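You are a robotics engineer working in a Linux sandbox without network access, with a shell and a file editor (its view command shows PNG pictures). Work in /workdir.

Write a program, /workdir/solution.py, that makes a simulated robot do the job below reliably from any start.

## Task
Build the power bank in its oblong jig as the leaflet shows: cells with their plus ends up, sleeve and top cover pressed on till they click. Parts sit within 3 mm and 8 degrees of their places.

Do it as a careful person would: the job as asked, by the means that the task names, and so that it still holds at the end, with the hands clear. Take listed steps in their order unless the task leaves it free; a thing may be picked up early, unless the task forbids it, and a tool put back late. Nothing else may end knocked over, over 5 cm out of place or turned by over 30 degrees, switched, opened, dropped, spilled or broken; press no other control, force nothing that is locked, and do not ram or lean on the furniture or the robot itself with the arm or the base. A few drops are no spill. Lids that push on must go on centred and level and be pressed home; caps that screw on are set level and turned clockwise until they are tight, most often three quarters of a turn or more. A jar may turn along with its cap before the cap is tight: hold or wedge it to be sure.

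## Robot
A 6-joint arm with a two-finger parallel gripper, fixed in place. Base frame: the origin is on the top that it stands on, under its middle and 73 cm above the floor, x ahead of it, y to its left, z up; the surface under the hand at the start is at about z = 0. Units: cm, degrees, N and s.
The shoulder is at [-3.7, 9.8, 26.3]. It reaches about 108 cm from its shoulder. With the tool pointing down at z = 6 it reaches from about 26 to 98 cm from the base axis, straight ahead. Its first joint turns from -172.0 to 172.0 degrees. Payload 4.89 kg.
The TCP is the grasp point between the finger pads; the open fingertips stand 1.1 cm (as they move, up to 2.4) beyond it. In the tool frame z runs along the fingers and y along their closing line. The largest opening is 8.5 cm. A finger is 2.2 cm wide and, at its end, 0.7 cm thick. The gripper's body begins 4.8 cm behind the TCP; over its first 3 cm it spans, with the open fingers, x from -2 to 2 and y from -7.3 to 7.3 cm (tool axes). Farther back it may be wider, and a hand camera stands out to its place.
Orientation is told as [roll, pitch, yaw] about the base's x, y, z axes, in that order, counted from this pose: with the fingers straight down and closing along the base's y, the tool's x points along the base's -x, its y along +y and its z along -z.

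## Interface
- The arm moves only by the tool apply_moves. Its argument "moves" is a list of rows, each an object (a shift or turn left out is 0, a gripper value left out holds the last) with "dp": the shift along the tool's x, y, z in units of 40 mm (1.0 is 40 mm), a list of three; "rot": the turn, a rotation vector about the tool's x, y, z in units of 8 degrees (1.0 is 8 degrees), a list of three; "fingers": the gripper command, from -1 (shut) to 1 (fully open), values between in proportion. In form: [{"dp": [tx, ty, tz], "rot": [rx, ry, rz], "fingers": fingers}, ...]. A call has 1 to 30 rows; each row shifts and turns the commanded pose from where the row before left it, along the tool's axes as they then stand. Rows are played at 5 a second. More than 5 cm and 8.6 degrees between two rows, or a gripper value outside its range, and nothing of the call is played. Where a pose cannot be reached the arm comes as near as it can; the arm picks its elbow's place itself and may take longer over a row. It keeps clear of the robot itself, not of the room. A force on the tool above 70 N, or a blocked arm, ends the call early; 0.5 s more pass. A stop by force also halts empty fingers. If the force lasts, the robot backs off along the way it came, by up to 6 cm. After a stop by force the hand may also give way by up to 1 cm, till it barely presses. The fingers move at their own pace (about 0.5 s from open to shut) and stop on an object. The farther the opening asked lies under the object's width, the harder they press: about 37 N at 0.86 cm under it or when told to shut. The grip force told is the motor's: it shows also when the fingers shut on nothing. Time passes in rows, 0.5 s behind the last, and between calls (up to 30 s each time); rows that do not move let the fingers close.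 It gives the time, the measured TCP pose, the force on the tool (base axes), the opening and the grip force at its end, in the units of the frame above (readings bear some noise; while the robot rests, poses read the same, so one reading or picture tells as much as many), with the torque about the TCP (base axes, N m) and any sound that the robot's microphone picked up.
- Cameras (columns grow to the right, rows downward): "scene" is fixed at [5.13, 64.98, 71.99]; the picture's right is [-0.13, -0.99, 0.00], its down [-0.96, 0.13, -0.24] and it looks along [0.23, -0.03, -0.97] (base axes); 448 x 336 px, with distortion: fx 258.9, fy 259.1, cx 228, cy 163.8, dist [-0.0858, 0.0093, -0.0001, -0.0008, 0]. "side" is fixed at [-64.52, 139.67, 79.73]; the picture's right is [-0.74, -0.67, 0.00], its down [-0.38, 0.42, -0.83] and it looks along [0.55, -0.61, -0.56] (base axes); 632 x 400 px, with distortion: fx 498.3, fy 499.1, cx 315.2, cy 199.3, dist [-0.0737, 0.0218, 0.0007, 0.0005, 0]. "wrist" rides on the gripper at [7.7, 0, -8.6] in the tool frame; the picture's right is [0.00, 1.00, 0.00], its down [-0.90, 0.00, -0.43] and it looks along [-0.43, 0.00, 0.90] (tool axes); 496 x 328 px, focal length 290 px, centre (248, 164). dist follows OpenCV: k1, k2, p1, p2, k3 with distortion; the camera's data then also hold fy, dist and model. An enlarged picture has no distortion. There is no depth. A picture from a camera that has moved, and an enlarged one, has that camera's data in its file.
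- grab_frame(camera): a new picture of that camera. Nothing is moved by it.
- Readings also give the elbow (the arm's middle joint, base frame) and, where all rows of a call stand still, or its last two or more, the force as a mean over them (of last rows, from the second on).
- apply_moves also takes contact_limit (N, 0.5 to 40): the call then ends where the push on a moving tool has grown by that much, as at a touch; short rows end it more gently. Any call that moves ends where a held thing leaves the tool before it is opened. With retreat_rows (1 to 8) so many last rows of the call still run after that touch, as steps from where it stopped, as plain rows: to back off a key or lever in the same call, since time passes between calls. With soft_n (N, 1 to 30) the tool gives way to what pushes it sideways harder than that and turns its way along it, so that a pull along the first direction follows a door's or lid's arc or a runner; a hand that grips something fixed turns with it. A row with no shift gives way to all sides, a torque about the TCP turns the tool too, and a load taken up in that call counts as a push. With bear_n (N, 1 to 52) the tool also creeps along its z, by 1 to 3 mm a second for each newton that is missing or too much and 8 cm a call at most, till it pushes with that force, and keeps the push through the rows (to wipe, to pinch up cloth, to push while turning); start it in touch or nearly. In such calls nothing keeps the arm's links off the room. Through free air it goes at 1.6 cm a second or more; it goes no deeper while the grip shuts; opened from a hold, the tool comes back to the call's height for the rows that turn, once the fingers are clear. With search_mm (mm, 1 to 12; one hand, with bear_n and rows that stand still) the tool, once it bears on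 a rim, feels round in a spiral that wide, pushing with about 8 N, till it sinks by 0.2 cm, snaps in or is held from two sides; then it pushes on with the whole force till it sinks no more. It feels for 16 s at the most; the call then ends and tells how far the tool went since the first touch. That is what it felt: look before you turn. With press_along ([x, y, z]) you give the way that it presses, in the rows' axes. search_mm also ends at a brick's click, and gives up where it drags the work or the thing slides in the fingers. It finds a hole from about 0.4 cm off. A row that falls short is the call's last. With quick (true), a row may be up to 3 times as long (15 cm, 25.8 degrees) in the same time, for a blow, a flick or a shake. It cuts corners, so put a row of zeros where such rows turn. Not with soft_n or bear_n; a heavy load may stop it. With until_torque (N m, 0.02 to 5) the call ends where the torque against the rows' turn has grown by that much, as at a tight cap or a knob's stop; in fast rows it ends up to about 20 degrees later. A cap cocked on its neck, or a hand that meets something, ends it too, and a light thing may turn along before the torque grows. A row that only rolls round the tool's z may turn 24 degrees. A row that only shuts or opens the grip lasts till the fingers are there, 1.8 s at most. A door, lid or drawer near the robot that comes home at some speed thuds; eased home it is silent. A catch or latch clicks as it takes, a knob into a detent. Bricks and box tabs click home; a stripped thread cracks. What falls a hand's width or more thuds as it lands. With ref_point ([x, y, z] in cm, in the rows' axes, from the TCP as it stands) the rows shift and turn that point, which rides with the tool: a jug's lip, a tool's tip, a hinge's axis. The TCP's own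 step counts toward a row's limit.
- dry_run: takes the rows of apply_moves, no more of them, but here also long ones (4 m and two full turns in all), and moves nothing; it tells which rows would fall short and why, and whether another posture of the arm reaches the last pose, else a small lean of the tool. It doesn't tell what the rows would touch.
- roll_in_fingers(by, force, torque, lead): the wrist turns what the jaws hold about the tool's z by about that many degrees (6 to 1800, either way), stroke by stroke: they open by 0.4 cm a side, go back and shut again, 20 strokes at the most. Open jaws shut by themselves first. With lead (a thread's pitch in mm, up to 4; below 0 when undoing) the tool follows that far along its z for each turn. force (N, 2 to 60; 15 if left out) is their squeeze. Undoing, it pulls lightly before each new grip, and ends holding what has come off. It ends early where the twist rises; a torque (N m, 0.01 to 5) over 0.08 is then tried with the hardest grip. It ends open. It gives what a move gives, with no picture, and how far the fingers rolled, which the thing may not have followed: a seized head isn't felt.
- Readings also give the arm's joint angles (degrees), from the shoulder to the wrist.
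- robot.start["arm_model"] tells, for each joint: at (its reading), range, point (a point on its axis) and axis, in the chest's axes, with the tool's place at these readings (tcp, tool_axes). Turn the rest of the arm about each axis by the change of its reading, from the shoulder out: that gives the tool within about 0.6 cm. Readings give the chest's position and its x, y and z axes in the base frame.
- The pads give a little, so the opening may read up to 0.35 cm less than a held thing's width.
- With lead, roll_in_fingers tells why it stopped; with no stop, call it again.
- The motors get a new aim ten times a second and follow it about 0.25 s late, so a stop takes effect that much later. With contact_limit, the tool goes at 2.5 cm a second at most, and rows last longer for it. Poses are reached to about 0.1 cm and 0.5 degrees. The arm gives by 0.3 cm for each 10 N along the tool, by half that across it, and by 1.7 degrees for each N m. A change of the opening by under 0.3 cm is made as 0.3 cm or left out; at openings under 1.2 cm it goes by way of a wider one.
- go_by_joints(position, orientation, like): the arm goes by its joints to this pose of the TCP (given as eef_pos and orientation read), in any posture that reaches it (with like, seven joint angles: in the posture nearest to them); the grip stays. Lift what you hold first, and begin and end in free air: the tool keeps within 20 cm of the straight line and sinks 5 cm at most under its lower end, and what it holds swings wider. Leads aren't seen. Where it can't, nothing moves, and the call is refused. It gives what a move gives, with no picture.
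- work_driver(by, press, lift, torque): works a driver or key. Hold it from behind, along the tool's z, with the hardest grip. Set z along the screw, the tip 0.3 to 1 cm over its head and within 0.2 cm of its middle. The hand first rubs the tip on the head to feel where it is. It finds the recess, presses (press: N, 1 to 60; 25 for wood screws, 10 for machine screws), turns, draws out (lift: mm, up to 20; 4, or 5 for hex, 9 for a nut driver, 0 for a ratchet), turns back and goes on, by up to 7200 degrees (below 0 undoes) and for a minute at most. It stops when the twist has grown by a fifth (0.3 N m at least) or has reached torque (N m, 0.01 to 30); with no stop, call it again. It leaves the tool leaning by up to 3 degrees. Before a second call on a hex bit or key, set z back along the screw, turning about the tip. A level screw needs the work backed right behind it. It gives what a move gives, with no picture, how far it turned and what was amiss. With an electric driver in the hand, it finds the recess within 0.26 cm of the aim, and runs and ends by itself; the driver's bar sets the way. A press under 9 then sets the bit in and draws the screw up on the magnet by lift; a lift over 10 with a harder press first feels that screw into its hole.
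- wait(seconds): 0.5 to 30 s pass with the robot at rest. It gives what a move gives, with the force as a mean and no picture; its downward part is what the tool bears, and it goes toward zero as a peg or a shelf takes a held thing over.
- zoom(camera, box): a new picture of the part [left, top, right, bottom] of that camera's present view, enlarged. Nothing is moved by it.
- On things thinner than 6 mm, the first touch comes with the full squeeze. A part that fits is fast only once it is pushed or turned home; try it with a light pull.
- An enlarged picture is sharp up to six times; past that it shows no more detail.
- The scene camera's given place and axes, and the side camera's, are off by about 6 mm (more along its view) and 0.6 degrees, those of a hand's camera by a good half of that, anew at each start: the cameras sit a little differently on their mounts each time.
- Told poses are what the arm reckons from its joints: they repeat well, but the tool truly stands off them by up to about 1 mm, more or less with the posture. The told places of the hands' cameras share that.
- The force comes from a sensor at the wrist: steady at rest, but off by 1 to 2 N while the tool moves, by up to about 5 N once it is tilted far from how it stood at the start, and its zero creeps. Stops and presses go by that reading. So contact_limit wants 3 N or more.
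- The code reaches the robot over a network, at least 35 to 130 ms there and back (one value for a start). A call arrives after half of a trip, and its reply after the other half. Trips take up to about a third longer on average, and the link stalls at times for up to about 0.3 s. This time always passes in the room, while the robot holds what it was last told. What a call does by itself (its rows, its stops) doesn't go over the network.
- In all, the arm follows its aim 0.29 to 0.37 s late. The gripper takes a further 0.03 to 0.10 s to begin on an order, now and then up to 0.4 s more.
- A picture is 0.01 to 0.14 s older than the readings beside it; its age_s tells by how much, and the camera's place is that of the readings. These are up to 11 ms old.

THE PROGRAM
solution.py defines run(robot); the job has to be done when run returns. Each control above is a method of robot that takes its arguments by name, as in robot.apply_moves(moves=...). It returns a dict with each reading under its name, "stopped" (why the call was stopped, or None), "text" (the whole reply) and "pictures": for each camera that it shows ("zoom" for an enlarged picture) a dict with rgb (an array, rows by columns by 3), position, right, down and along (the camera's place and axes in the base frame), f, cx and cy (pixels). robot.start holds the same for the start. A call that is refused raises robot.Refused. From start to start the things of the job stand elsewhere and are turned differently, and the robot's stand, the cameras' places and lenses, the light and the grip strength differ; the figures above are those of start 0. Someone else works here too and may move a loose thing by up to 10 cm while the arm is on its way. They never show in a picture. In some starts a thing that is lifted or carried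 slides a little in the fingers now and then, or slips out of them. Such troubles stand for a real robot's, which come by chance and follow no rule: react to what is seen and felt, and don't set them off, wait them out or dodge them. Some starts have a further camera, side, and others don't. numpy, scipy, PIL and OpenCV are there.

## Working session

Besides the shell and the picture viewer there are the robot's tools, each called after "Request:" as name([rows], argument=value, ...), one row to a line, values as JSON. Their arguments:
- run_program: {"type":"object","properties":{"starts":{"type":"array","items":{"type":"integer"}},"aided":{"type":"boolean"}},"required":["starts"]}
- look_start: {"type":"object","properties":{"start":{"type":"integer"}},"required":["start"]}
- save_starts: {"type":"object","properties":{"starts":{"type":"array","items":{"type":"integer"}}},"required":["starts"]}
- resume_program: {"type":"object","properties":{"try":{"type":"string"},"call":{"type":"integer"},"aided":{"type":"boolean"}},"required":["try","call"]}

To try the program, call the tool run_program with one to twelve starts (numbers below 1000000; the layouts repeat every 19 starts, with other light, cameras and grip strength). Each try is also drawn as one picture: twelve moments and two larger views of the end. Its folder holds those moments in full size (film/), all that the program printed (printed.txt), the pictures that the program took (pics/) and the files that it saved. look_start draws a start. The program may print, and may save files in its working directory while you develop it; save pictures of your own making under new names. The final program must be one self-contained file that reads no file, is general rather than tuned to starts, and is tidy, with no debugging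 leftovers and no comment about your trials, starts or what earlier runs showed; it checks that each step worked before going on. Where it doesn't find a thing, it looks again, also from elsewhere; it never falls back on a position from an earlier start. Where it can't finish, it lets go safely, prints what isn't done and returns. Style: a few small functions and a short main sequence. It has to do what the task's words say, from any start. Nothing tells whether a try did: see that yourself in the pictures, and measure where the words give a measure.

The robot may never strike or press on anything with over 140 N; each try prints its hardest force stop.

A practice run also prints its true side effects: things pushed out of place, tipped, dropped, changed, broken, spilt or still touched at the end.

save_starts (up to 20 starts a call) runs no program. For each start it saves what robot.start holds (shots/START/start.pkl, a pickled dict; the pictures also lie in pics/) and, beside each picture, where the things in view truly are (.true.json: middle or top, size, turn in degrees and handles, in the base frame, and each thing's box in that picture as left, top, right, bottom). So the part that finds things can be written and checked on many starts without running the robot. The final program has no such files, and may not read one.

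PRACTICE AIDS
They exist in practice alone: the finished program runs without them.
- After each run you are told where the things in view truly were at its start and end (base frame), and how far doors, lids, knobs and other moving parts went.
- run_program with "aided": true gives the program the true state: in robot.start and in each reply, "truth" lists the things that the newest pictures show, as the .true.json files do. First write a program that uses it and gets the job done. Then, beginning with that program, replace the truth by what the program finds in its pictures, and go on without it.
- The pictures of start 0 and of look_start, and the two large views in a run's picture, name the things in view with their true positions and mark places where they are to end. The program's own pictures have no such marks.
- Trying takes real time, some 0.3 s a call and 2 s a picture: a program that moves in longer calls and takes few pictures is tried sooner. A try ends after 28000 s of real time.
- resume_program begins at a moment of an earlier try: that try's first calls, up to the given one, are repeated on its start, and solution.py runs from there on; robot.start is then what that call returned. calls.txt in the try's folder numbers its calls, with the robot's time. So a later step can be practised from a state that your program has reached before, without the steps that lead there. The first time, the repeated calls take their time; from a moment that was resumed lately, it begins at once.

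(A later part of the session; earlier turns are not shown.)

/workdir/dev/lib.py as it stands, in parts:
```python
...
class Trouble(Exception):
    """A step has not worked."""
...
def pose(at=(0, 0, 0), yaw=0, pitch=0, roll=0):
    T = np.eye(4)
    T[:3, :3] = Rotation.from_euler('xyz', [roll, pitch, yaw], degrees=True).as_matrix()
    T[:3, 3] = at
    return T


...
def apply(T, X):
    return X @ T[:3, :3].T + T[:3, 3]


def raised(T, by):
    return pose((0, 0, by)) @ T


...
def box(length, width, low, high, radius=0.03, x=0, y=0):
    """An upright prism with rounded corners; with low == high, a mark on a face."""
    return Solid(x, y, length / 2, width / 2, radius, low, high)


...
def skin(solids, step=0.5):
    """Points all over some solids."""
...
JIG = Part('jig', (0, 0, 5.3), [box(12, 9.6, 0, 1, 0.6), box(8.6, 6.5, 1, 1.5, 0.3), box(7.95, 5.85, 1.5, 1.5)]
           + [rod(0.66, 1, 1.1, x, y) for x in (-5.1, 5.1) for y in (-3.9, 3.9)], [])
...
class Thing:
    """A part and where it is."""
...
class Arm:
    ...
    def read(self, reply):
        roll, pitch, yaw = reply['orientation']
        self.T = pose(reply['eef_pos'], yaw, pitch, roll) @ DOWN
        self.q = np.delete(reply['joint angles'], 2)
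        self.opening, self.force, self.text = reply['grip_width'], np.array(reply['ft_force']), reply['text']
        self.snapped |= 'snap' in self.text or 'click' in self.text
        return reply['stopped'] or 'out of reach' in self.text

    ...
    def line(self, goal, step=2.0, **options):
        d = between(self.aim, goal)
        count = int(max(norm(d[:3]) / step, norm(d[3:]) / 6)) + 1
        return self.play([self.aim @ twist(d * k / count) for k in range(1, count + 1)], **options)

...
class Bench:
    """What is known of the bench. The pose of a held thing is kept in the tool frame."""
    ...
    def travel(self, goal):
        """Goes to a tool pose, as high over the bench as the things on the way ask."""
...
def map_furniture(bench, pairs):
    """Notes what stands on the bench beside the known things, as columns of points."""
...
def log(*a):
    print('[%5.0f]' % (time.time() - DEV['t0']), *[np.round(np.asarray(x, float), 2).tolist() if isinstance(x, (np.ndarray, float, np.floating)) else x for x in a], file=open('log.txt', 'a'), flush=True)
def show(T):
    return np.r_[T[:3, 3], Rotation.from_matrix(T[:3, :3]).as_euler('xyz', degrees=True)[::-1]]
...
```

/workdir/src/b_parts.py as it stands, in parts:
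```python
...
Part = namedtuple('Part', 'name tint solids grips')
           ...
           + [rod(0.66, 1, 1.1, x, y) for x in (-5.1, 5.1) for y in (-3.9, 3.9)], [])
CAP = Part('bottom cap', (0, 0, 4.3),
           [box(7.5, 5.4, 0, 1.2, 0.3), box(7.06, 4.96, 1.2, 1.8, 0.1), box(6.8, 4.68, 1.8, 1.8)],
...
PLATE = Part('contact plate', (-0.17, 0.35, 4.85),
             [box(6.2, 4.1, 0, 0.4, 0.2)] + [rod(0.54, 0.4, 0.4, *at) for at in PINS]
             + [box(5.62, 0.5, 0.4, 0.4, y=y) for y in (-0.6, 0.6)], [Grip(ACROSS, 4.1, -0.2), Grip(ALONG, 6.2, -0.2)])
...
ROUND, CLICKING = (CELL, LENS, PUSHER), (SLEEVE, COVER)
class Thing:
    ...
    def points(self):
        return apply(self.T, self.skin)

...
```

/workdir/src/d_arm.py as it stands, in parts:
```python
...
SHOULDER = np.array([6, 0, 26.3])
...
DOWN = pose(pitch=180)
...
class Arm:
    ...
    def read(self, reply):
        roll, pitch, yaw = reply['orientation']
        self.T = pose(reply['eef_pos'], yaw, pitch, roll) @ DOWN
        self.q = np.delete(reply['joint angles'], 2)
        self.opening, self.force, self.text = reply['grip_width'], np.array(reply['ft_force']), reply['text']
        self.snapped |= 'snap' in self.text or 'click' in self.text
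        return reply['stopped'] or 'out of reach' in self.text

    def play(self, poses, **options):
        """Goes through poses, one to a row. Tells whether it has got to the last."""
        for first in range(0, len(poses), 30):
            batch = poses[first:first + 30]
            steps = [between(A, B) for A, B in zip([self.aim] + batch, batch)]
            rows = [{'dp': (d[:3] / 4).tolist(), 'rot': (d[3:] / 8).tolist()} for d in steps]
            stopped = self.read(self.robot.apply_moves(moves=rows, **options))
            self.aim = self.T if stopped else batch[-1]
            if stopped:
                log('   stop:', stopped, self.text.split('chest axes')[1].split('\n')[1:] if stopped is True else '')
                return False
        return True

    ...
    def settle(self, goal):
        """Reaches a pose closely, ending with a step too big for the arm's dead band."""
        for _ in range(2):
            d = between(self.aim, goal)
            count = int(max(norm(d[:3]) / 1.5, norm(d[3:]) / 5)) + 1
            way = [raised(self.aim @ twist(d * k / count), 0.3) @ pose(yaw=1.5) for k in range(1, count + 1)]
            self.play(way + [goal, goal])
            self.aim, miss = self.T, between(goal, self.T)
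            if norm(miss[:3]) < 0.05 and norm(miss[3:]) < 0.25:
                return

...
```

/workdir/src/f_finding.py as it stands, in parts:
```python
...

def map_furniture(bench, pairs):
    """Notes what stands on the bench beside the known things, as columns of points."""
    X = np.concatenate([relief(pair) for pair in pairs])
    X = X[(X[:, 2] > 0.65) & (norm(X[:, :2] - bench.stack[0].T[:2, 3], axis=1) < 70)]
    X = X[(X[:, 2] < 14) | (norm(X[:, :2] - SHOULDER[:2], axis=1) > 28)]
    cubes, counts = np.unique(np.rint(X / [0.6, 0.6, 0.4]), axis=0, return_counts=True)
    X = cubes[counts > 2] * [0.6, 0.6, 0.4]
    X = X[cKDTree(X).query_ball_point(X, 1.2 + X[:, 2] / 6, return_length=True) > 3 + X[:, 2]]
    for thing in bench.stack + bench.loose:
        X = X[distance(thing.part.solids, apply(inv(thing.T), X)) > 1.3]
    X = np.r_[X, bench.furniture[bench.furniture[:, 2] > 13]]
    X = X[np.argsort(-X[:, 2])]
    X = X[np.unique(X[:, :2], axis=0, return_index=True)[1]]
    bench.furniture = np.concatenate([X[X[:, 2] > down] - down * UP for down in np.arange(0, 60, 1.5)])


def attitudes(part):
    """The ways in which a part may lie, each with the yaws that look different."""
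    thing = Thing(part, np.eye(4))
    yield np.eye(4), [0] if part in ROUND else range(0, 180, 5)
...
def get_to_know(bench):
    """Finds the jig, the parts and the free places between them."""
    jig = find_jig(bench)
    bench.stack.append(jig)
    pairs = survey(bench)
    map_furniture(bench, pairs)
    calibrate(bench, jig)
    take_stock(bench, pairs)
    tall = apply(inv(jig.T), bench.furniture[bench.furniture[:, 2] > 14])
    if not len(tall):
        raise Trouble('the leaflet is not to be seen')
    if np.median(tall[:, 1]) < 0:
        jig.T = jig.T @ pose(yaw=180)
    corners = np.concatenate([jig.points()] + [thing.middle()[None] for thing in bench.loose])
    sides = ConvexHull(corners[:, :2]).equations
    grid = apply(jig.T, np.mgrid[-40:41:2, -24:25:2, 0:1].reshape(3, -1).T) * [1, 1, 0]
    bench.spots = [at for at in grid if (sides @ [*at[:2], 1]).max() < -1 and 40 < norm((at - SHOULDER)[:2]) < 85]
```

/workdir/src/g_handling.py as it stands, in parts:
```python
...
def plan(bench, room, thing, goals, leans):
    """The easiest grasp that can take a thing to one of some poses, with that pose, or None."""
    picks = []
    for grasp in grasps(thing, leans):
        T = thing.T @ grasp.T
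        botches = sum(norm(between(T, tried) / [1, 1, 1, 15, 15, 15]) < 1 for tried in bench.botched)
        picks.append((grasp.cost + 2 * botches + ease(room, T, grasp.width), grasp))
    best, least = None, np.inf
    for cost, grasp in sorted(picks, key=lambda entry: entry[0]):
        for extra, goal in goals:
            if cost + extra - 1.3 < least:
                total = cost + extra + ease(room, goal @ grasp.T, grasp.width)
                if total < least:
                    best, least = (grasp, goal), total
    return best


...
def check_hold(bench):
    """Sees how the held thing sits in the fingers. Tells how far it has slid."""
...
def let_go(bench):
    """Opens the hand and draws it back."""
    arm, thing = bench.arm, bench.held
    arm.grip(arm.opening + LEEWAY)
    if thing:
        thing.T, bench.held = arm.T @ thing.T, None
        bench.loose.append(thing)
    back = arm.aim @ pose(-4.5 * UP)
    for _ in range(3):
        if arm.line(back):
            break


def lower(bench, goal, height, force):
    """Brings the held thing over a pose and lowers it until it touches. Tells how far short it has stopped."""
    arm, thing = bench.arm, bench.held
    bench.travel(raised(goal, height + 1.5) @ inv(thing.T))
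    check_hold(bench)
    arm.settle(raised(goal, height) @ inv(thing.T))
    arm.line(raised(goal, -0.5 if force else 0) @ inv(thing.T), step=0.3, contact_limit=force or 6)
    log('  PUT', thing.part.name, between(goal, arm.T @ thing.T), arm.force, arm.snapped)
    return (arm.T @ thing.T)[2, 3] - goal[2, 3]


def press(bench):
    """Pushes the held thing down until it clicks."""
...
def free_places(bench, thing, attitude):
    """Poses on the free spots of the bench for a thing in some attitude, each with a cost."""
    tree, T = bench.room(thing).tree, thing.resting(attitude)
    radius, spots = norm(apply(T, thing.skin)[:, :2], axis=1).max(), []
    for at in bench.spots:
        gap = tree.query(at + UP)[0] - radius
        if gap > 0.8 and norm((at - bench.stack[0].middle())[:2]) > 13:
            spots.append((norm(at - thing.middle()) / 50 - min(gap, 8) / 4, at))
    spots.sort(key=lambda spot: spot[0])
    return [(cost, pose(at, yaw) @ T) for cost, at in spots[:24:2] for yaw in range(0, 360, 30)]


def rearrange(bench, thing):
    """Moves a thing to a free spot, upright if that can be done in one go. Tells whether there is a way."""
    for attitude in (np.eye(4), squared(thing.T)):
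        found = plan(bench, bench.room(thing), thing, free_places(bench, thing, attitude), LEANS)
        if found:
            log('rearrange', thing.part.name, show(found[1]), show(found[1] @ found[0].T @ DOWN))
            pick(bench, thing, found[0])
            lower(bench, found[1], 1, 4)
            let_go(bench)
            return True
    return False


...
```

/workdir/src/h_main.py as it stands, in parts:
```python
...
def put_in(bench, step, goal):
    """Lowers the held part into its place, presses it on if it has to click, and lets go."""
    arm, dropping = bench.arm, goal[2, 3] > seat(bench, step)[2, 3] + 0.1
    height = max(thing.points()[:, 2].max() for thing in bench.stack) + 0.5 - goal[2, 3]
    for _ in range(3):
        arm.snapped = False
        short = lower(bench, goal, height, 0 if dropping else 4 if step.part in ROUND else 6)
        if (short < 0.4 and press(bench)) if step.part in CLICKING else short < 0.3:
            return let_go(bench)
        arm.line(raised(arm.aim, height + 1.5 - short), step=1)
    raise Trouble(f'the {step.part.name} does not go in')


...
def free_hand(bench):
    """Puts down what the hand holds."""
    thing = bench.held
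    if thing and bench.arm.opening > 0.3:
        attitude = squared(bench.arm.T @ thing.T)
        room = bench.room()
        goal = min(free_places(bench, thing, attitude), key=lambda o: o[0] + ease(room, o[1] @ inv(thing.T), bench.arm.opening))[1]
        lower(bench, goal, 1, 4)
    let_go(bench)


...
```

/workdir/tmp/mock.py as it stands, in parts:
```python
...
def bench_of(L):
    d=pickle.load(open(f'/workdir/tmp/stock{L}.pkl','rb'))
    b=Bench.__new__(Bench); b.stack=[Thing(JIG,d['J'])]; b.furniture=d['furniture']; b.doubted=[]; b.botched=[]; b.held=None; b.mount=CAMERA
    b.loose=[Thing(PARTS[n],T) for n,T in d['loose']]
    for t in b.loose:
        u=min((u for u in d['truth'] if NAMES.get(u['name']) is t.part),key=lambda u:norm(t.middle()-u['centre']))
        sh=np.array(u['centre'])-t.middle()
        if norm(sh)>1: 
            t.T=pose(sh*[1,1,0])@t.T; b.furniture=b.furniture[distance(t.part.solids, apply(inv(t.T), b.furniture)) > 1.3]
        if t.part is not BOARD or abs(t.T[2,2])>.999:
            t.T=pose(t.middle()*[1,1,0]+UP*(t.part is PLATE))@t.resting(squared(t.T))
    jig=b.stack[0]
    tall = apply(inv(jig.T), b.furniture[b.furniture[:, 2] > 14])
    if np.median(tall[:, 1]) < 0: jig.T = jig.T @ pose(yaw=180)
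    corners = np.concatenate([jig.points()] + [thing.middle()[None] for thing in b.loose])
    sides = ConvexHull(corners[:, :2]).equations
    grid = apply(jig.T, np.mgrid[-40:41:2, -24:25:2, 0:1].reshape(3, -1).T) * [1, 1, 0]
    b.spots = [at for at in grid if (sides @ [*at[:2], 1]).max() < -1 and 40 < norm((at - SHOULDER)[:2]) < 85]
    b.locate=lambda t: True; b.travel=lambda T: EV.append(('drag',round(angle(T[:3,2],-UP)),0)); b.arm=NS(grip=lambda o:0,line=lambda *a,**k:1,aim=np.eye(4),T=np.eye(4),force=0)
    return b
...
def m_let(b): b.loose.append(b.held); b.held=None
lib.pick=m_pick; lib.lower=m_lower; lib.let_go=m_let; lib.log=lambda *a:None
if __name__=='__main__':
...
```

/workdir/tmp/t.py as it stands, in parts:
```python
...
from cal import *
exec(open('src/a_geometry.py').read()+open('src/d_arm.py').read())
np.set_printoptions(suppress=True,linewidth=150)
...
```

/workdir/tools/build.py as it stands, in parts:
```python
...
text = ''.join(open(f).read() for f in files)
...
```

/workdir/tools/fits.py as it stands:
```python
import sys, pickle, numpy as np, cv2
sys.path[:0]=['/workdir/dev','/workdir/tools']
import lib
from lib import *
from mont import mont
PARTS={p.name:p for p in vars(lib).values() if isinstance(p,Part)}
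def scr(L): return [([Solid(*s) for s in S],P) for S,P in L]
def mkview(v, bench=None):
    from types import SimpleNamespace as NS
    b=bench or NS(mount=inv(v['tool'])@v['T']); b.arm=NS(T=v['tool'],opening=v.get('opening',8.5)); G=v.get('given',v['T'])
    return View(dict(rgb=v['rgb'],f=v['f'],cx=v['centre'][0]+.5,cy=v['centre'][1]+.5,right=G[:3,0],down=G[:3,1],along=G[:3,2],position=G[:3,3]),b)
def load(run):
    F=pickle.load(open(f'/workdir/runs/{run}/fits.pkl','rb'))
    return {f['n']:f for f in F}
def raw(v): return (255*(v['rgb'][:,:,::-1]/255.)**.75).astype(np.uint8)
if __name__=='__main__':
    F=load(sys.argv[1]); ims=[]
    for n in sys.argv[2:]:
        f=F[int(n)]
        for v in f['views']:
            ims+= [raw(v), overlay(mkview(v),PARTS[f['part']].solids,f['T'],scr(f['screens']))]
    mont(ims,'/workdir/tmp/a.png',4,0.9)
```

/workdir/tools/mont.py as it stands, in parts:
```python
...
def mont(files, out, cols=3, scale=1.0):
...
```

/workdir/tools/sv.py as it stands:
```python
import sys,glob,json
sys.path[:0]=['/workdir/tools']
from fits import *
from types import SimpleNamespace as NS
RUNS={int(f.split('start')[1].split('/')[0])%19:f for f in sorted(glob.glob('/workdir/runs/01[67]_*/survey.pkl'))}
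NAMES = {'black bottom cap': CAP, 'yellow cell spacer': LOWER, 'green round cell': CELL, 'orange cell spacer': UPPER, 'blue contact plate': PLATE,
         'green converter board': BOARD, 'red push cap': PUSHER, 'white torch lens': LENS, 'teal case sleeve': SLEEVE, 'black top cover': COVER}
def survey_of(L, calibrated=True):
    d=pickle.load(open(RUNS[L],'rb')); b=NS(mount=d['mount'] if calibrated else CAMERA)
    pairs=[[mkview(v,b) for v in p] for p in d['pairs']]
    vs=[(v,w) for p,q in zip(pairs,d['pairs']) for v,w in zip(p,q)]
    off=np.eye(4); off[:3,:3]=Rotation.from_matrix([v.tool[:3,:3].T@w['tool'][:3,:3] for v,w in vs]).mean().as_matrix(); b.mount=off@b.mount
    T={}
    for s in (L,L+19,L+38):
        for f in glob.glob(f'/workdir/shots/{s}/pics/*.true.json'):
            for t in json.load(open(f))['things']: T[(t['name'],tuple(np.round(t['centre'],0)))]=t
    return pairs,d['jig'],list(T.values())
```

```bash
cd /workdir && cat > tmp/t15.py <<'E'
import sys,re; sys.path[:0]=['/workdir/tools']
from sv import *
ims=[]
for run in sys.argv[1:]:
    S=pickle.load(open(f'/workdir/runs/{run}/surveys.pkl','rb'))[0]; F=load(run)
    f=[f for f in F.values() if f['tag']=='refine'][-1]; v=f['views'][0]
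    b=Bench.__new__(Bench); b.mount=inv(v['tool'])@v['T']
    J=eval(re.search(r'calib \[.*?\] (\[.*?\]) rms',open(f'/workdir/runs/{run}/log.txt').read()).group(1)); J=pose(J[:3],J[3])
    b.stack=[Thing(JIG,J)]; b.loose=[]; b.furniture=np.zeros((0,3))
    pairs=[[mkview(v,b) for v in p] for p in S]
    map_furniture(b,pairs); X=apply(inv(J),b.furniture)
    if np.median(X[X[:,2]>14,1])<0: X[:,:2]*=-1
    print(run,len(X),np.percentile(X[X[:,2]>14,1],[0,5,50,90,99,100]).round(1))
    im=np.full((600,840,3),255,np.uint8)
    for p in X[np.argsort(X[:,2])]: cv2.circle(im,(int(420+p[0]*6),int(330-p[1]*6)),2,tuple(int(v) for v in cv2.applyColorMap(np.uint8([[min(255,p[2]*8)]]),cv2.COLORMAP_JET)[0,0]),-1)
    for k in range(-70,71,10): cv2.line(im,(420+6*k,0),(420+6*k,600),(200,200,200)); cv2.line(im,(0,330+6*k),(840,330+6*k),(200,200,200))
    ims.append(im)
mont(ims,'/workdir/tmp/a.png',2,1)
E
python3 tmp/t15.py 018_start0 018_start2
```

```text
018_start0 22479 [-4.3 29.2 34.  37.6 40.  53.8]
018_start2 27768 [25.1 27.5 30.5 34.1 36.5 54.5]
```

View /workdir/tmp/a.png

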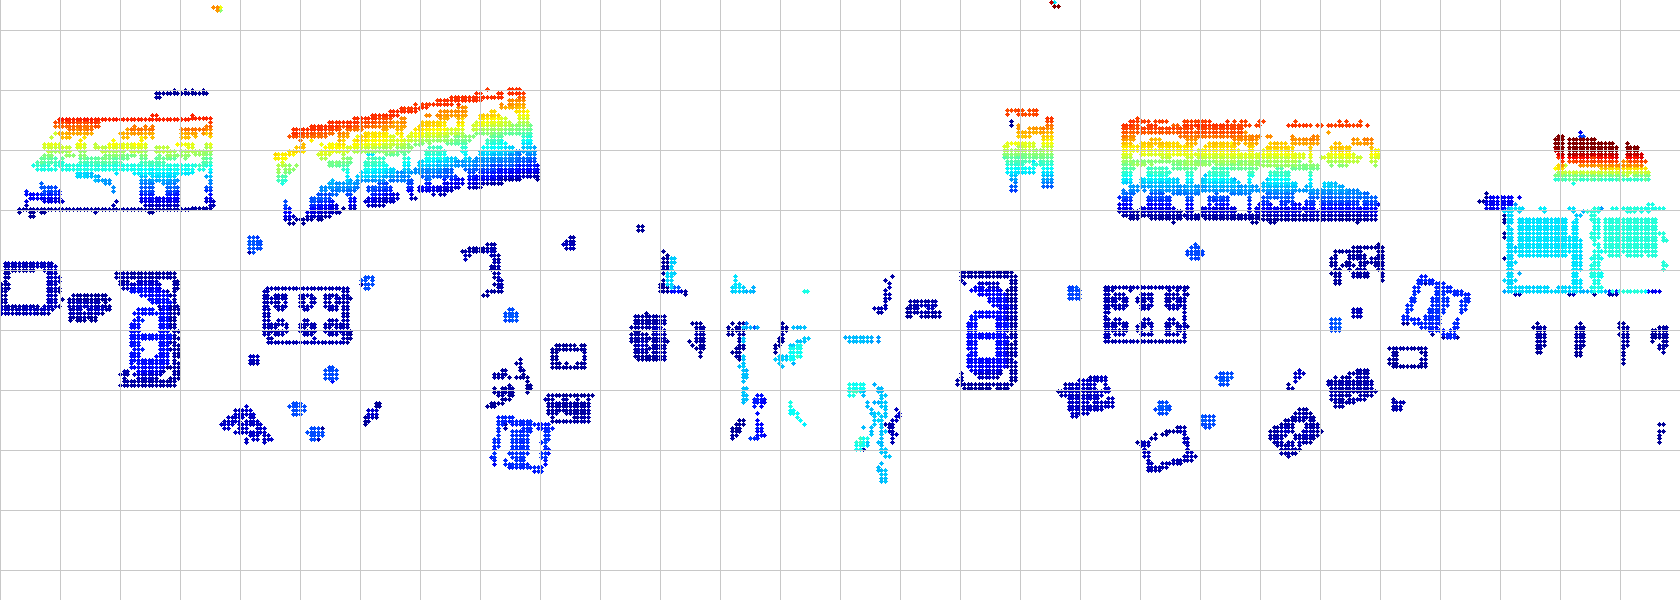

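```bash
cd /workdir && python3 - <<'E'
p='src/f_finding.py'; s=open(p).read()
s=s.replace("for down in np.arange(0, 60, 1.5)])","for down in np.arange(0, 80, 1.5)])")
s=s.replace("""    map_furniture(bench, pairs)


def get_to_know""","""    map_furniture(bench, pairs)
    for thing in bench.loose:
        if thing.part is PLATE and thing.points()[:, 2].min() > 0.6:
            bench.furniture = np.r_[bench.furniture, apply(thing.T, skin([REST]))]


def face_leaflet(bench):
    \"\"\"Turns the jig's pose so that its y points to the leaflet, and bars the way behind that, where a wall may be.\"\"\"
    jig, tall = bench.stack[0], bench.furniture[bench.furniture[:, 2] > 14]
    if not len(tall):
        raise Trouble('the leaflet is not to be seen')
    if np.median(apply(inv(jig.T), tall)[:, 1]) < 0:
        jig.T = jig.T @ pose(yaw=180)
    back = np.percentile(apply(inv(jig.T), tall)[:, 1], 90) + 2
    wall = np.mgrid[-70:70:2, 0:1, 0:80:2].reshape(3, -1).T + [0, back, 0]
    bench.furniture = np.r_[bench.furniture, apply(jig.T, wall)]


def get_to_know""")
a=s.index("    tall = apply(inv(jig.T), bench.furniture[bench.furniture[:, 2] > 14])\n    if not len(tall)"); b=s.index("    corners = ")
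s=s[:a]+s[b:]
s=s.replace("    map_furniture(bench, pairs)\n    calibrate","    map_furniture(bench, pairs)\n    face_leaflet(bench)\n    calibrate")
open(p,'w').write(s)
p='src/b_parts.py'; s=open(p).read()
s=s.replace("CAP = Part(","REST = box(5, 2.8, -1, 0)  # the block under the contact plate\nCAP = Part(")
open(p,'w').write(s)
p='src/g_handling.py'; s=open(p).read()
s=s.replace("""    return [(cost, pose(at, yaw) @ T) for cost, at in spots[:24:2] for yaw in range(0, 360, 30)]""","""    places = [(cost, pose(at, yaw) @ T) for cost, at in spots[:24:2] for yaw in range(0, 360, 30)]
    return [(cost + P[:2, 2] @ (P[:3, 3] - SHOULDER)[:2] / 20, P) for cost, P in places]""")
s=s.replace('''    """Poses on the free spots of the bench for a thing in some attitude, each with a cost."""''','''    """Poses on the free spots for a thing in some attitude, with costs. Lying, it is best put with its top to the arm."""''')
s=s.replace("""    best, least = None, np.inf
""","""    best, least, cheapest = None, np.inf, sorted(goals, key=lambda entry: entry[0])
""").replace("        for extra, goal in goals:\n","        for extra, goal in cheapest:\n")
s=s.replace('''def lower(bench, goal, height, force):
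    """Brings the held thing over a pose and lowers it until it touches. Tells how far short it has stopped."""
    arm, thing = bench.arm, bench.held
    bench.travel(raised(goal, height + 1.5) @ inv(thing.T))
    check_hold(bench)
    arm.settle(raised(goal, height) @ inv(thing.T))
    arm.line(raised(goal, -0.5 if force else 0) @ inv(thing.T), step=0.3, contact_limit=force or 6)
''','''def bring(bench, goal, height):
    """Brings the held thing so high over a pose."""
    bench.travel(raised(goal, height) @ inv(bench.held.T))
    check_hold(bench)


def lower(bench, goal, height, force):
    """Lowers the held thing from a height until it touches. Tells how far over a pose it has stopped."""
    arm, thing = bench.arm, bench.held
    arm.settle(raised(goal, height) @ inv(thing.T))
    arm.line(raised(goal, -0.5 if force else 0) @ inv(thing.T), step=0.3, contact_limit=force or 6)
''')
s=s.replace("            lower(bench, found[1], 1, 4)\n","            bring(bench, found[1], 2.5)\n            lower(bench, found[1], 1, 4)\n")
s=s.replace("""        if norm(miss[:3])""","""        if norm(miss[:3])""")
open(p,'w').write(s)
p='src/h_main.py'; s=open(p).read()
a=s.index("    for _ in range(3):\n        arm.snapped"); b=s.index("    raise Trouble(f'the {step.part.name} does not go in')")
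s=s[:a]+'''    for _ in range(3):
        bring(bench, goal, height + 1.5)
        short, arm.snapped = height - 0.3, False
        for _ in range(2):
            short = lower(bench, goal, short + 0.3, 0 if dropping else 4 if step.part in ROUND else 6)
            if (short < 0.4 and press(bench)) if step.part in CLICKING else short < 0.3:
                return let_go(bench)
        arm.line(raised(arm.aim, height + 1.5 - short), step=1)
'''+s[b:]
s=s.replace("        lower(bench, goal, 1, 4)\n","        bring(bench, goal, 2.5)\n        lower(bench, goal, 1, 4)\n")
open(p,'w').write(s)
p='src/d_arm.py'; s=open(p).read()
s=s.replace("""                log('   stop:', stopped, self.text.split('chest axes')[1].split('\\n')[1:] if stopped is True else '')""","""                log('   stop:', str(stopped)[:150].split('; the commanded')[0], self.text.split('chest axes')[1].split('\\n')[1:], show(self.T @ DOWN), self.opening)""")
s=s.replace("""        self.snapped |=""","""        if 'heard' in self.text: log('   heard', self.text.split('heard')[1][:40].strip())  # dev
        self.snapped |=""")
open(p,'w').write(s)
E
sed -i 's/^lib.pick=m_pick;/lib.bring=lambda *a:0; lib.pick=m_pick;/' tmp/mock.py; python3 tools/build.py lib; python3 tools/build.py dev; (python3 tmp/mock.py 3 0 > tmp/o1.txt &  python3 tmp/mock.py 17 > tmp/o2.txt; wait); cat tmp/o1.txt tmp/o2.txt | sed 's/np.float64//g; s/[()'"'"']//g'
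```

```text
lib 1152 lines
dev 1152 lines
3 48 [contact plate, 35, 2.2, moved, board, 15, 5.59, moved, push cap, 10, 4.65, moved, drag, 40, 0, sleeve, 25, 3.83, moved, sleeve, 25, 4.95, moved]  
0 52 [yellow spacer, 20, 2.0, moved, cell, 15, 3.71, moved, push cap, 10, 1.59, moved, sleeve, 40, 2.05, moved]  
17 44 [contact plate, 10, 6.51, moved, drag, 25, 0, sleeve, 30, 1.21, moved, sleeve, 25, 4.95, moved]  
```

Request:
run_program(starts=[1,3,4,5,10,15,17,9])

```text
start 1: the program ran to its end; ended at 1367 s after 758 calls; force stops 0; side effects: none; picture: runs/019_start1/film.png
truly, at the start (base frame, cm): black bottom cap middle [4.8, 79.0, 0.9], turned -96.0 degrees; yellow cell spacer middle [28.3, 95.5, 1.1], turned -71.0 degrees; green round cell middle [-4.6, 73.3, 3.3], turned 161.0 degrees; green round cell middle [7.4, 64.9, 3.3], turned -2.0 degrees; green round cell middle [-2.2, 55.7, 3.3], turned -142.0 degrees; green round cell middle [25.4, 88.6, 3.3], turned 52.0 degrees; green round cell middle [21.6, 84.8, 3.3], turned -101.0 degrees; green round cell middle [-2.9, 88.4, 3.3], turned 14.0 degrees; orange cell spacer middle [25.1, 74.7, 1.4], turned -32.0 degrees; blue contact plate middle [4.3, 48.0, 1.2], turned -79.0 degrees; green converter board middle [16.1, 59.2, 1.1], turned 135.0 degrees; red push cap middle [3.0, 86.0, 1.0], turned -9.0 degrees; white torch lens middle [17.3, 52.0, 0.9], turned -153.0 degrees; teal case sleeve middle [22.7, 39.9, 2.7], turned -108.0 degrees; black top cover middle [11.1, 36.9, 0.6], turned 166.0 degrees; white spacer block middle [10.0, 47.0, 0.5], turned -90.0 degrees
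truly, at the end (base frame, cm): black bottom cap middle [14.5, 72.0, 1.9], turned -90.0 degrees; yellow cell spacer middle [14.5, 72.0, 2.5], turned -90.0 degrees; green round cell middle [15.5, 74.2, 4.8], turned 143.0 degrees; green round cell middle [13.4, 72.0, 4.8], turned -79.0 degrees; green round cell middle [13.4, 69.9, 4.8], turned -158.0 degrees; green round cell middle [15.5, 72.1, 4.8], turned -41.0 degrees; green round cell middle [13.5, 74.2, 4.8], turned -71.0 degrees; green round cell middle [15.6, 69.9, 4.8], turned 6.0 degrees; orange cell spacer middle [14.5, 72.1, 8.3], turned 90.0 degrees; blue contact plate middle [14.5, 72.1, 8.5], turned -90.0 degrees; green converter board middle [14.5, 72.1, 9.8], turned -90.0 degrees; red push cap middle [14.5, 70.0, 10.2], turned -9.0 degrees; white torch lens middle [14.5, 74.2, 10.1], turned -138.0 degrees; teal case sleeve middle [14.5, 72.0, 6.3], turned 90.0 degrees; black top cover middle [14.5, 72.0, 10.5], turned -90.0 degrees; leaflet middle [41.7, 67.3, 13.3], turned -89.0 degrees
The power bank is built.

start 3: the program ran to its end; ended at 1335 s after 812 calls; force stops 0; side effects: none; picture: runs/019_start3/film.png
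truly, at the start (base frame, cm): black bottom cap middle [43.4, -41.5, 0.9], turned 118.0 degrees; yellow cell spacer middle [58.5, -16.1, 1.1], turned -58.0 degrees; green round cell middle [37.1, -45.8, 3.3], turned 2.0 degrees; green round cell middle [65.6, -27.8, 3.3], turned 118.0 degrees; green round cell middle [79.5, -42.4, 3.3], turned 121.0 degrees; green round cell middle [41.7, -28.8, 3.3], turned -30.0 degrees; green round cell middle [50.9, -52.0, 3.3], turned -139.0 degrees; green round cell middle [53.8, -46.3, 3.3], turned 139.0 degrees; orange cell spacer middle [60.8, -55.4, 1.4], turned 43.0 degrees; blue contact plate middle [76.7, -74.6, 1.2], turned -24.0 degrees; green converter board middle [84.6, -55.6, 1.1], turned -171.0 degrees; red push cap middle [68.1, -71.6, 1.0], turned -172.0 degrees; white torch lens middle [50.8, -57.7, 0.9], turned 45.0 degrees; teal case sleeve middle [100.0, -48.1, 2.7], turned 39.0 degrees; black top cover middle [70.2, -61.8, 0.6], turned -172.0 degrees; wooden cell block middle [53.7, -29.7, 0.8], turned -45.0 degrees
truly, at the end (base frame, cm): black bottom cap middle [65.4, -44.9, 1.9], turned 135.0 degrees; yellow cell spacer middle [65.4, -44.9, 2.5], turned -45.0 degrees; green round cell middle [66.1, -47.1, 4.8], turned 10.0 degrees; green round cell middle [64.6, -42.6, 4.8], turned 111.0 degrees; green round cell middle [66.1, -44.1, 4.8], turned 22.0 degrees; green round cell middle [67.6, -45.6, 4.8], turned -24.0 degrees; green round cell middle [63.1, -44.2, 4.8], turned -104.0 degrees; green round cell middle [64.6, -45.6, 4.8], turned 99.0 degrees; orange cell spacer middle [65.3, -44.9, 8.3], turned 135.0 degrees; blue contact plate middle [65.4, -44.9, 8.5], turned -45.0 degrees; green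 converter board middle [65.4, -44.9, 9.8], turned -45.0 degrees; red push cap middle [66.8, -46.4, 10.2], turned -164.0 degrees; white torch lens middle [63.9, -43.4, 10.1], turned 61.0 degrees; teal case sleeve middle [65.4, -44.9, 6.3], turned 135.0 degrees; black top cover middle [65.4, -44.9, 10.5], turned 135.0 degrees; leaflet middle [81.5, -18.3, 13.3], turned -45.0 degrees
The power bank is built.

start 4: the program ran to its end; ended at 1285 s after 736 calls; force stops 0; side effects: none; picture: runs/019_start4/film.png
truly, at the start (base frame, cm): black bottom cap middle [57.9, 2.4, 0.9], turned 176.0 degrees; yellow cell spacer middle [66.1, -1.4, 1.1], turned 96.0 degrees; green round cell middle [45.2, 6.0, 3.3], turned 91.0 degrees; green round cell middle [76.9, 18.6, 3.3], turned 52.0 degrees; green round cell middle [58.5, 11.0, 3.3], turned 174.0 degrees; green round cell middle [57.2, 30.4, 3.3], turned 69.0 degrees; green round cell middle [71.7, 1.5, 3.3], turned -151.0 degrees; green round cell middle [51.1, 2.6, 3.3], turned 31.0 degrees; orange cell spacer middle [90.1, 0.8, 1.4], turned -12.0 degrees; blue contact plate middle [80.2, 1.5, 1.2], turned 25.0 degrees; green converter board middle [85.4, 25.6, 1.8], turned -30.0 degrees; red push cap middle [45.1, 27.2, 1.0], turned -129.0 degrees; white torch lens middle [99.8, -6.0, 0.9], turned -124.0 degrees; teal case sleeve middle [104.8, 13.3, 2.7], turned -61.0 degrees; black top cover middle [90.7, 27.4, 0.6], turned -102.0 degrees; wooden cell block middle [49.0, 17.0, 0.8], turned 0.0 degrees
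truly, at the end (base frame, cm): black bottom cap middle [68.0, 14.5, 1.9], turned 180.0 degrees; yellow cell spacer middle [68.0, 14.4, 2.5], turned 180.0 degrees; green round cell middle [70.1, 15.5, 4.8], turned 88.0 degrees; green round cell middle [67.9, 13.3, 4.8], turned 45.0 degrees; green round cell middle [68.0, 15.5, 4.8], turned -87.0 degrees; green round cell middle [65.8, 15.5, 4.8], turned 46.0 degrees; green round cell middle [65.8, 13.4, 4.8], turned -124.0 degrees; green round cell middle [70.1, 13.4, 4.8], turned 26.0 degrees; orange cell spacer middle [68.0, 14.4, 8.3], turned 0.0 degrees; blue contact plate middle [68.0, 14.4, 8.5], turned 0.0 degrees; green converter board middle [68.0, 14.4, 9.8], turned 0.0 degrees; red push cap middle [70.1, 14.4, 10.2], turned -144.0 degrees; white torch lens middle [65.9, 14.4, 10.1], turned -111.0 degrees; teal case sleeve middle [68.0, 14.5, 6.3], turned 180.0 degrees; black top cover middle [68.0, 14.5, 10.5], turned 180.0 degrees; wooden cell block middle [49.0, 17.0, 0.8], turned 0.0 degrees
The power bank is built.

start 5: the program ran to its end; ended at 1386 s after 1098 calls; force stops 0; side effects: none; picture: runs/019_start5/film.png
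truly, at the start (base frame, cm): black bottom cap middle [78.3, -2.8, 0.9], turned -167.0 degrees; yellow cell spacer middle [35.0, 9.1, 1.1], turned 156.0 degrees; green round cell middle [60.4, 22.3, 3.3], turned -161.0 degrees; green round cell middle [60.2, 1.0, 3.3], turned -113.0 degrees; green round cell middle [48.1, 7.5, 3.3], turned -108.0 degrees; green round cell middle [49.0, 29.4, 3.3], turned 92.0 degrees; green round cell middle [41.1, -4.2, 3.3], turned 47.0 degrees; green round cell middle [52.7, -4.6, 3.3], turned 18.0 degrees; orange cell spacer middle [81.6, 5.2, 1.4], turned -12.0 degrees; blue contact plate middle [91.3, -5.5, 1.2], turned 14.0 degrees; green converter board middle [63.3, 7.2, 1.6], turned 157.0 degrees; red push cap middle [99.3, 20.2, 1.0], turned -44.0 degrees; white torch lens middle [98.9, 9.0, 0.9], turned 53.0 degrees; teal case sleeve middle [83.3, 23.6, 2.7], turned -24.0 degrees; black top cover middle [67.9, -2.6, 0.6], turned -61.0 degrees
truly, at the end (base frame, cm): black bottom cap middle [68.0, 14.5, 1.9], turned 180.0 degrees; yellow cell spacer middle [67.9, 14.5, 2.5], turned 180.0 degrees; green round cell middle [68.0, 13.4, 4.8], turned -161.0 degrees; green round cell middle [67.9, 15.5, 4.8], turned -15.0 degrees; green round cell middle [65.8, 13.4, 4.8], turned -82.0 degrees; green round cell middle [65.8, 15.6, 4.8], turned 68.0 degrees; green round cell middle [70.0, 13.4, 4.8], turned 56.0 degrees; green round cell middle [58.5, -3.6, 0.9], turned 102.0 degrees; orange cell spacer middle [81.6, 5.2, 1.4], turned -12.0 degrees; blue contact plate middle [91.3, -5.5, 1.2], turned 14.0 degrees; green converter board middle [63.3, 7.2, 1.6], turned 157.0 degrees; red push cap middle [99.3, 20.2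, 1.0], turned -44.0 degrees; white torch lens middle [98.9, 9.0, 0.9], turned 53.0 degrees; teal case sleeve middle [83.3, 23.6, 2.7], turned -24.0 degrees; black top cover middle [67.9, -2.6, 0.6], turned -61.0 degrees; leaflet middle [74.4, 43.2, 13.3], turned -6.0 degrees
Stopped because the cell is no longer where it was. Not built in: cell, orange spacer, contact plate, board, lens, push cap, sleeve, top cover.

start 10: the program ran to its end; ended at 1443 s after 1191 calls; force stops 0; side effects: none; picture: runs/019_start10/film.png
truly, at the start (base frame, cm): black bottom cap middle [66.5, -2.9, 0.9], turned 122.0 degrees; yellow cell spacer middle [55.8, -4.3, 1.1], turned 17.0 degrees; green round cell middle [50.9, 2.5, 3.3], turned 164.0 degrees; green round cell middle [48.7, 12.3, 3.3], turned 100.0 degrees; green round cell middle [54.7, 26.6, 3.3], turned -126.0 degrees; green round cell middle [59.6, 7.3, 3.3], turned 23.0 degrees; green round cell middle [79.4, 24.2, 3.3], turned 131.0 degrees; green round cell middle [61.1, 26.7, 3.3], turned 73.0 degrees; orange cell spacer middle [90.2, 9.8, 1.4], turned -11.0 degrees; blue contact plate middle [100.9, -3.7, 1.2], turned -22.0 degrees; green converter board middle [101.3, 34.5, 1.1], turned 104.0 degrees; red push cap middle [68.7, 16.9, 1.0], turned 174.0 degrees; white torch lens middle [71.7, 6.1, 0.9], turned 85.0 degrees; teal case sleeve middle [86.1, -1.0, 2.7], turned -142.0 degrees; black top cover middle [89.6, 24.4, 0.6], turned 37.0 degrees; leaflet middle [22.0, 44.4, 13.3], turned 0.0 degrees
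truly, at the end (base frame, cm): black bottom cap middle [78.0, 14.5, 1.9], turned 180.0 degrees; yellow cell spacer middle [78.0, 14.5, 2.5], turned 0.0 degrees; green round cell middle [80.1, 13.5, 4.8], turned 163.0 degrees; green round cell middle [75.9, 15.5, 4.8], turned 112.0 degrees; green round cell middle [75.8, 13.4, 4.8], turned -117.0 degrees; green round cell middle [65.8, -3.5, 0.9], turned 98.0 degrees; green round cell middle [77.9, 13.5, 4.8], turned 130.0 degrees; green round cell middle [78.0, 15.5, 4.8], turned 145.0 degrees; orange cell spacer middle [90.2, 9.8, 1.4], turned -11.0 degrees; blue contact plate middle [100.9, -3.7, 1.2], turned -22.0 degrees; green converter board middle [101.3, 34.5, 1.1], turned 104.0 degrees; red push cap middle [68.7, 16.9, 1.0], turned 174.0 degrees; white torch lens middle [71.7, 6.1, 0.9], turned 85.0 degrees; teal case sleeve middle [86.1, -1.0, 2.7], turned -142.0 degrees; black top cover middle [89.6, 24.4, 0.6], turned 37.0 degrees
Stopped because the cell cannot be seen from close by. Not built in: cell, orange spacer, contact plate, board, lens, push cap, sleeve, top cover.

start 15: the program ran to its end; ended at 1293 s after 659 calls; force stops 0; side effects: none; picture: runs/019_start15/film.png
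truly, at the start (base frame, cm): black bottom cap middle [46.2, -41.4, 0.9], turned -143.0 degrees; yellow cell spacer middle [36.8, -37.3, 1.1], turned -8.0 degrees; green round cell middle [66.6, -31.8, 3.3], turned -104.0 degrees; green round cell middle [57.5, -39.2, 3.3], turned 26.0 degrees; green round cell middle [58.9, -22.1, 3.3], turned -125.0 degrees; green round cell middle [47.7, -48.9, 3.3], turned 166.0 degrees; green round cell middle [58.3, -12.1, 3.3], turned 11.0 degrees; green round cell middle [60.3, -58.0, 3.3], turned -170.0 degrees; orange cell spacer middle [56.2, -52.7, 1.4], turned -161.0 degrees; blue contact plate middle [68.7, -73.0, 1.2], turned -55.0 degrees; green converter board middle [76.2, -38.9, 1.1], turned 107.0 degrees; red push cap middle [96.7, -47.5, 1.0], turned -55.0 degrees; white torch lens middle [47.4, -56.9, 0.9], turned -156.0 degrees; teal case sleeve middle [90.2, -61.1, 2.7], turned 167.0 degrees; black top cover middle [71.6, -57.3, 0.6], turned -78.0 degrees
truly, at the end (base frame, cm): black bottom cap middle [65.5, -44.9, 1.9], turned 135.0 degrees; yellow cell spacer middle [65.5, -44.8, 2.5], turned -45.0 degrees; green round cell middle [66.2, -44.1, 4.8], turned 159.0 degrees; green round cell middle [64.7, -45.6, 4.8], turned -26.0 degrees; green round cell middle [66.2, -47.1, 4.8], turned -150.0 degrees; green round cell middle [64.7, -42.6, 4.8], turned 179.0 degrees; green round cell middle [67.7, -45.6, 4.8], turned -2.0 degrees; green round cell middle [63.2, -44.1, 4.8], turned -148.0 degrees; orange cell spacer middle [65.5, -44.8, 8.3], turned 135.0 degrees; blue contact plate middle [65.5, -44.8, 8.5], turned -45.0 degrees; green converter board middle [65.5, -44.8, 9.8], turned -45.0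 degrees; red push cap middle [67.0, -46.3, 10.2], turned -122.0 degrees; white torch lens middle [64.0, -43.3, 10.1], turned -139.0 degrees; teal case sleeve middle [65.5, -44.9, 6.3], turned -45.0 degrees; black top cover middle [65.5, -44.9, 10.5], turned 135.0 degrees; leaflet middle [85.6, -22.4, 13.3], turned -44.0 degrees
The power bank is built.

start 17: the program ran to its end; ended at 1237 s after 663 calls; force stops 0; side effects: none; picture: runs/019_start17/film.png
truly, at the start (base frame, cm): black bottom cap middle [66.3, -3.9, 0.9], turned -82.0 degrees; yellow cell spacer middle [81.4, 1.0, 1.1], turned 122.0 degrees; green round cell middle [57.9, 8.0, 3.3], turned -78.0 degrees; green round cell middle [59.4, 3.4, 3.3], turned -11.0 degrees; green round cell middle [71.6, 26.4, 3.3], turned -56.0 degrees; green round cell middle [77.4, 27.8, 3.3], turned 23.0 degrees; green round cell middle [65.4, 3.9, 3.3], turned -27.0 degrees; green round cell middle [66.3, 25.8, 3.3], turned 110.0 degrees; orange cell spacer middle [91.2, -3.4, 1.4], turned 178.0 degrees; blue contact plate middle [101.1, -2.4, 1.2], turned 3.0 degrees; green converter board middle [93.3, 17.8, 1.7], turned 117.0 degrees; red push cap middle [54.4, 25.4, 1.0], turned -175.0 degrees; white torch lens middle [88.4, 5.9, 0.9], turned -91.0 degrees; teal case sleeve middle [101.3, 29.9, 2.7], turned 172.0 degrees; black top cover middle [90.5, 24.6, 0.6], turned 97.0 degrees
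truly, at the end (base frame, cm): black bottom cap middle [78.0, 14.5, 1.9], turned 0.0 degrees; yellow cell spacer middle [77.9, 14.5, 2.5], turned 180.0 degrees; green round cell middle [80.0, 13.4, 4.8], turned -86.0 degrees; green round cell middle [80.0, 15.6, 4.8], turned 1.0 degrees; green round cell middle [78.0, 15.5, 4.8], turned 26.0 degrees; green round cell middle [77.9, 13.4, 4.8], turned 16.0 degrees; green round cell middle [75.8, 15.5, 4.8], turned -22.0 degrees; green round cell middle [75.8, 13.4, 4.8], turned 117.0 degrees; orange cell spacer middle [77.9, 14.5, 8.3], turned -180.0 degrees; blue contact plate middle [77.9, 14.5, 8.5], turned 0.0 degrees; green converter board middle [77.9, 14.5, 9.8], turned 0.0 degrees; red push cap middle [80.1, 14.5, 10.2], turned 165.0 degrees; white torch lens middle [75.9, 14.5, 10.1], turned -90.0 degrees; teal case sleeve middle [78.0, 14.5, 6.3], turned 0.0 degrees; black top cover middle [78.0, 14.5, 10.5], turned 0.0 degrees; leaflet middle [73.0, 44.2, 13.3], turned -7.0 degrees
The power bank is built.

start 9: the program ran to its end; ended at 1173 s after 626 calls; force stops 0; side effects: none; picture: runs/019_start9/film.png
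truly, at the start (base frame, cm): black bottom cap middle [26.7, 83.9, 0.9], turned -101.0 degrees; yellow cell spacer middle [0.5, 96.6, 1.1], turned 164.0 degrees; green round cell middle [4.3, 77.6, 3.3], turned -74.0 degrees; green round cell middle [-1.0, 70.4, 3.3], turned 45.0 degrees; green round cell middle [-6.7, 70.3, 3.3], turned -137.0 degrees; green round cell middle [27.3, 95.1, 3.3], turned -90.0 degrees; green round cell middle [7.4, 83.6, 3.3], turned 43.0 degrees; green round cell middle [7.2, 60.9, 3.3], turned -175.0 degrees; orange cell spacer middle [0.0, 61.5, 1.4], turned 121.0 degrees; blue contact plate middle [0.0, 51.3, 1.2], turned -64.0 degrees; green converter board middle [15.9, 54.3, 2.1], turned -71.0 degrees; red push cap middle [-6.8, 59.9, 1.0], turned -69.0 degrees; white torch lens middle [4.8, 70.1, 0.9], turned 174.0 degrees; teal case sleeve middle [1.8, 34.9, 2.7], turned -86.0 degrees; black top cover middle [18.7, 52.4, 0.6], turned -105.0 degrees; yellow current meter middle [28.0, 24.7, 5.6], turned -90.0 degrees
truly, at the end (base frame, cm): black bottom cap middle [14.5, 72.0, 1.9], turned -90.0 degrees; yellow cell spacer middle [14.5, 72.0, 2.5], turned -90.0 degrees; green round cell middle [13.5, 72.0, 4.8], turned -153.0 degrees; green round cell middle [15.6, 74.1, 4.8], turned 43.0 degrees; green round cell middle [13.5, 69.9, 4.8], turned -156.0 degrees; green round cell middle [15.6, 69.9, 4.8], turned -98.0 degrees; green round cell middle [13.5, 74.1, 4.8], turned 67.0 degrees; green round cell middle [15.6, 72.0, 4.8], turned 106.0 degrees; orange cell spacer middle [14.6, 72.0, 8.3], turned 90.0 degrees; blue contact plate middle [14.6, 72.0, 8.5], turned -90.0 degrees; green converter board middle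 [14.6, 72.0, 9.8], turned -90.0 degrees; red push cap middle [14.6, 69.9, 10.2], turned -86.0 degrees; white torch lens middle [14.6, 74.2, 10.1], turned -156.0 degrees; teal case sleeve middle [14.5, 72.0, 6.3], turned 90.0 degrees; black top cover middle [21.4, 73.3, 1.1], turned -89.0 degrees; white spacer block middle [0.0, 51.3, 0.5], turned -64.0 degrees
Stopped because the top cover has slid in the fingers. Not built in: top cover.
```

```bash
cd /workdir
cat > tools/tr.py <<'E'
import sys,re,glob
for pat in sys.argv[1:]:
  for d in sorted(glob.glob(f'/workdir/runs/{pat}*')):
    L=open(d+'/log.txt').read().splitlines(); print('==',d.split('/')[-1],L[-1][:7])
    for i,l in enumerate(L):
        l=l.replace('np.float64','')
        show='TROUBLE' in l or ('stop:' in l and 'changed by as much' not in l) or ('heard' in l and 'snap' not in l) or re.search(r'\] +(drag|touch|bear|dragged)',l)
        m=re.search(r'PUT (\D+) (\[.*?\])',l)
        if m and eval(m.group(2))[2]>.3: show=True
        m=re.search(r'in hand (\[.*?\])',l)
        if m and (max(map(abs,eval(m.group(1))[:3]))>.25 or max(map(abs,eval(m.group(1))[3:]))>3): show=True
        if show: print(i,re.sub(r'(\.\d\d)\d+',r'\1',l)[:190])
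E
python3 tools/tr.py 019
```

```text
== 019_start1 [ 1692]
194 [ 1506] TROUBLE the sleeve is no longer where it was
== 019_start10 [ 1882]
75 [  386]    heard : thud
77 [  386]    stop: stopped in row 9: the held thing left the tool ['heard: thud', 'stopped in row 9: the held thing left the tool; the commanded pose is now the measured one'] [63.92, 8.63, 24
78 [  386] TROUBLE the arm was stopped on its way
117 [  698]    stop: stopped in row 1: the held thing left the tool ['stopped in row 1: the held thing left the tool; the commanded pose is now the measured one'] [54.66, 26.66, 10.1, 19.3, 0.1,
118 [  698] TROUBLE the arm was stopped on its way
171 [ 1241] TROUBLE the cell is no longer where it was
189 [ 1426] TROUBLE the cell is no longer where it was
207 [ 1561] TROUBLE the cell is no longer where it was
222 [ 1637] TROUBLE the cell is not to be seen
237 [ 1719] TROUBLE the cell is not to be seen
254 [ 1801] TROUBLE the cell cannot be seen from close by
255 [ 1809]    stop: True [] [82.12, 12.16, 45.22, 144.3, -9.0, -0.1] 0.99
256 [ 1809]    stop: True [] [82.06, 12.14, 45.48, 144.3, -8.9, -0.2] 0.99
257 [ 1810]    stop: True [] [82.02, 12.0, 45.67, 144.3, -8.8, -0.3] 0.99
274 [ 1882] TROUBLE the cell cannot be seen from close by
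== 019_start15 [ 1580]
193 [ 1429] drag sleeve [89.89, -60.77, 8.06, -45.97, -35.0, 0.0] [-4.5, 7.79, 0.0]
195 [ 1432]   touch [0.41, -0.06, -0.27, 0.03, -0.1, 0.19] [0.8, 0.0, 1.7]
196 [ 1432]   bear [0.41, -0.06, -0.27, -0.02, -0.1, 0.11] [-0.3, 0.7, 3.9]
197 [ 1435]   dragged [84.92, -52.69, 8.04, -46.2, -35.3, 0.1] [1.8, -1.7, 4.1]
== 019_start17 [ 1616]
58 [  310]   PUT yellow spacer [-0.02, -0.05, 0.51, 0.08, -0.21, 0.03] [0.7, 0.3, 0.4] False
184 [ 1446] drag sleeve [101.47, 30.0, 8.04, 17.44, -20.0, 0.0] [-2.33, -8.69, 0.0]
186 [ 1450]   touch [0.35, 0.04, -0.11, 0.08, 0.2, -0.05] [-0.6, 0.1, 1.3]
187 [ 1450]   bear [0.35, 0.04, -0.1, 0.08, 0.2, -0.05] [-1.7, -0.2, 3.4]
188 [ 1452]   dragged [98.84, 21.4, 8.01, 17.5, -19.9, 0.0] [-1.4, 2.4, 6.6]
== 019_start3 [ 1505]
122 [  766] TROUBLE the orange spacer is no longer where it was
219 [ 1315] drag sleeve [99.38, -47.71, 7.91, -27.06, -40.0, -0.0] [-8.69, -2.33, 0.0]
221 [ 1318]   touch [0.41, -0.01, -0.32, -0.31, -0.1, 0.1] [0.3, 2.1, -1.3]
222 [ 1318]   bear [0.41, -0.01, -0.32, -0.31, -0.1, 0.1] [-1.0, 2.4, 1.3]
223 [ 1320]   dragged [90.35, -49.73, 7.89, -27.2, -40.3, 0.5] [1.9, 3.6, 1.3]
== 019_start4 [ 1646]
56 [  290]   in hand [-0.01, -0.05, 0.34, 0.07, 0.06, -0.06] [(0.96), (0.96), (0.96)] 6.6
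65 [  314]    stop: stopped in row 1: the held thing left the tool ['stopped in row 1: the held thing left the tool; the commanded pose is now the measured one'] [76.99, 18.65, 10.65, 5.7, -0.2
66 [  314] TROUBLE the arm was stopped on its way
228 [ 1578]   in hand [-0.01, 0.03, 0.48, 0.06, -0.14, 0.15] [(0.93), (0.98), (0.98)] 5.41
== 019_start5 [ 1763]
106 [  743]    stop: stopped in row 5: the held thing left the tool ['stopped in row 5: the held thing left the tool; the commanded pose is now the measured one'] [55.01, -3.29, 18.22, -24.4, 0.
107 [  743] TROUBLE the arm was stopped on its way
137 [ 1051] TROUBLE the cell is no longer where it was
155 [ 1198] TROUBLE the cell is no longer where it was
173 [ 1361] TROUBLE the cell is no longer where it was
191 [ 1506] TROUBLE the cell is no longer where it was
208 [ 1593] TROUBLE the cell cannot be seen from close by
226 [ 1680] TROUBLE the cell is no longer where it was
244 [ 1763] TROUBLE the cell is no longer where it was
== 019_start9 [ 1564]
225 [ 1555]    stop: stopped in row 14: the held thing left the tool ['stopped in row 14: the held thing left the tool; the commanded pose is now the measured one'] [14.55, 71.96, 15.79, 90.1, 0
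226 [ 1555] TROUBLE the arm was stopped on its way
228 [ 1564]   in hand [-0.66, 0.02, -0.71, -0.06, -25.21, -0.36] [(0.09), (0.09), (0.20)] 0.0
```

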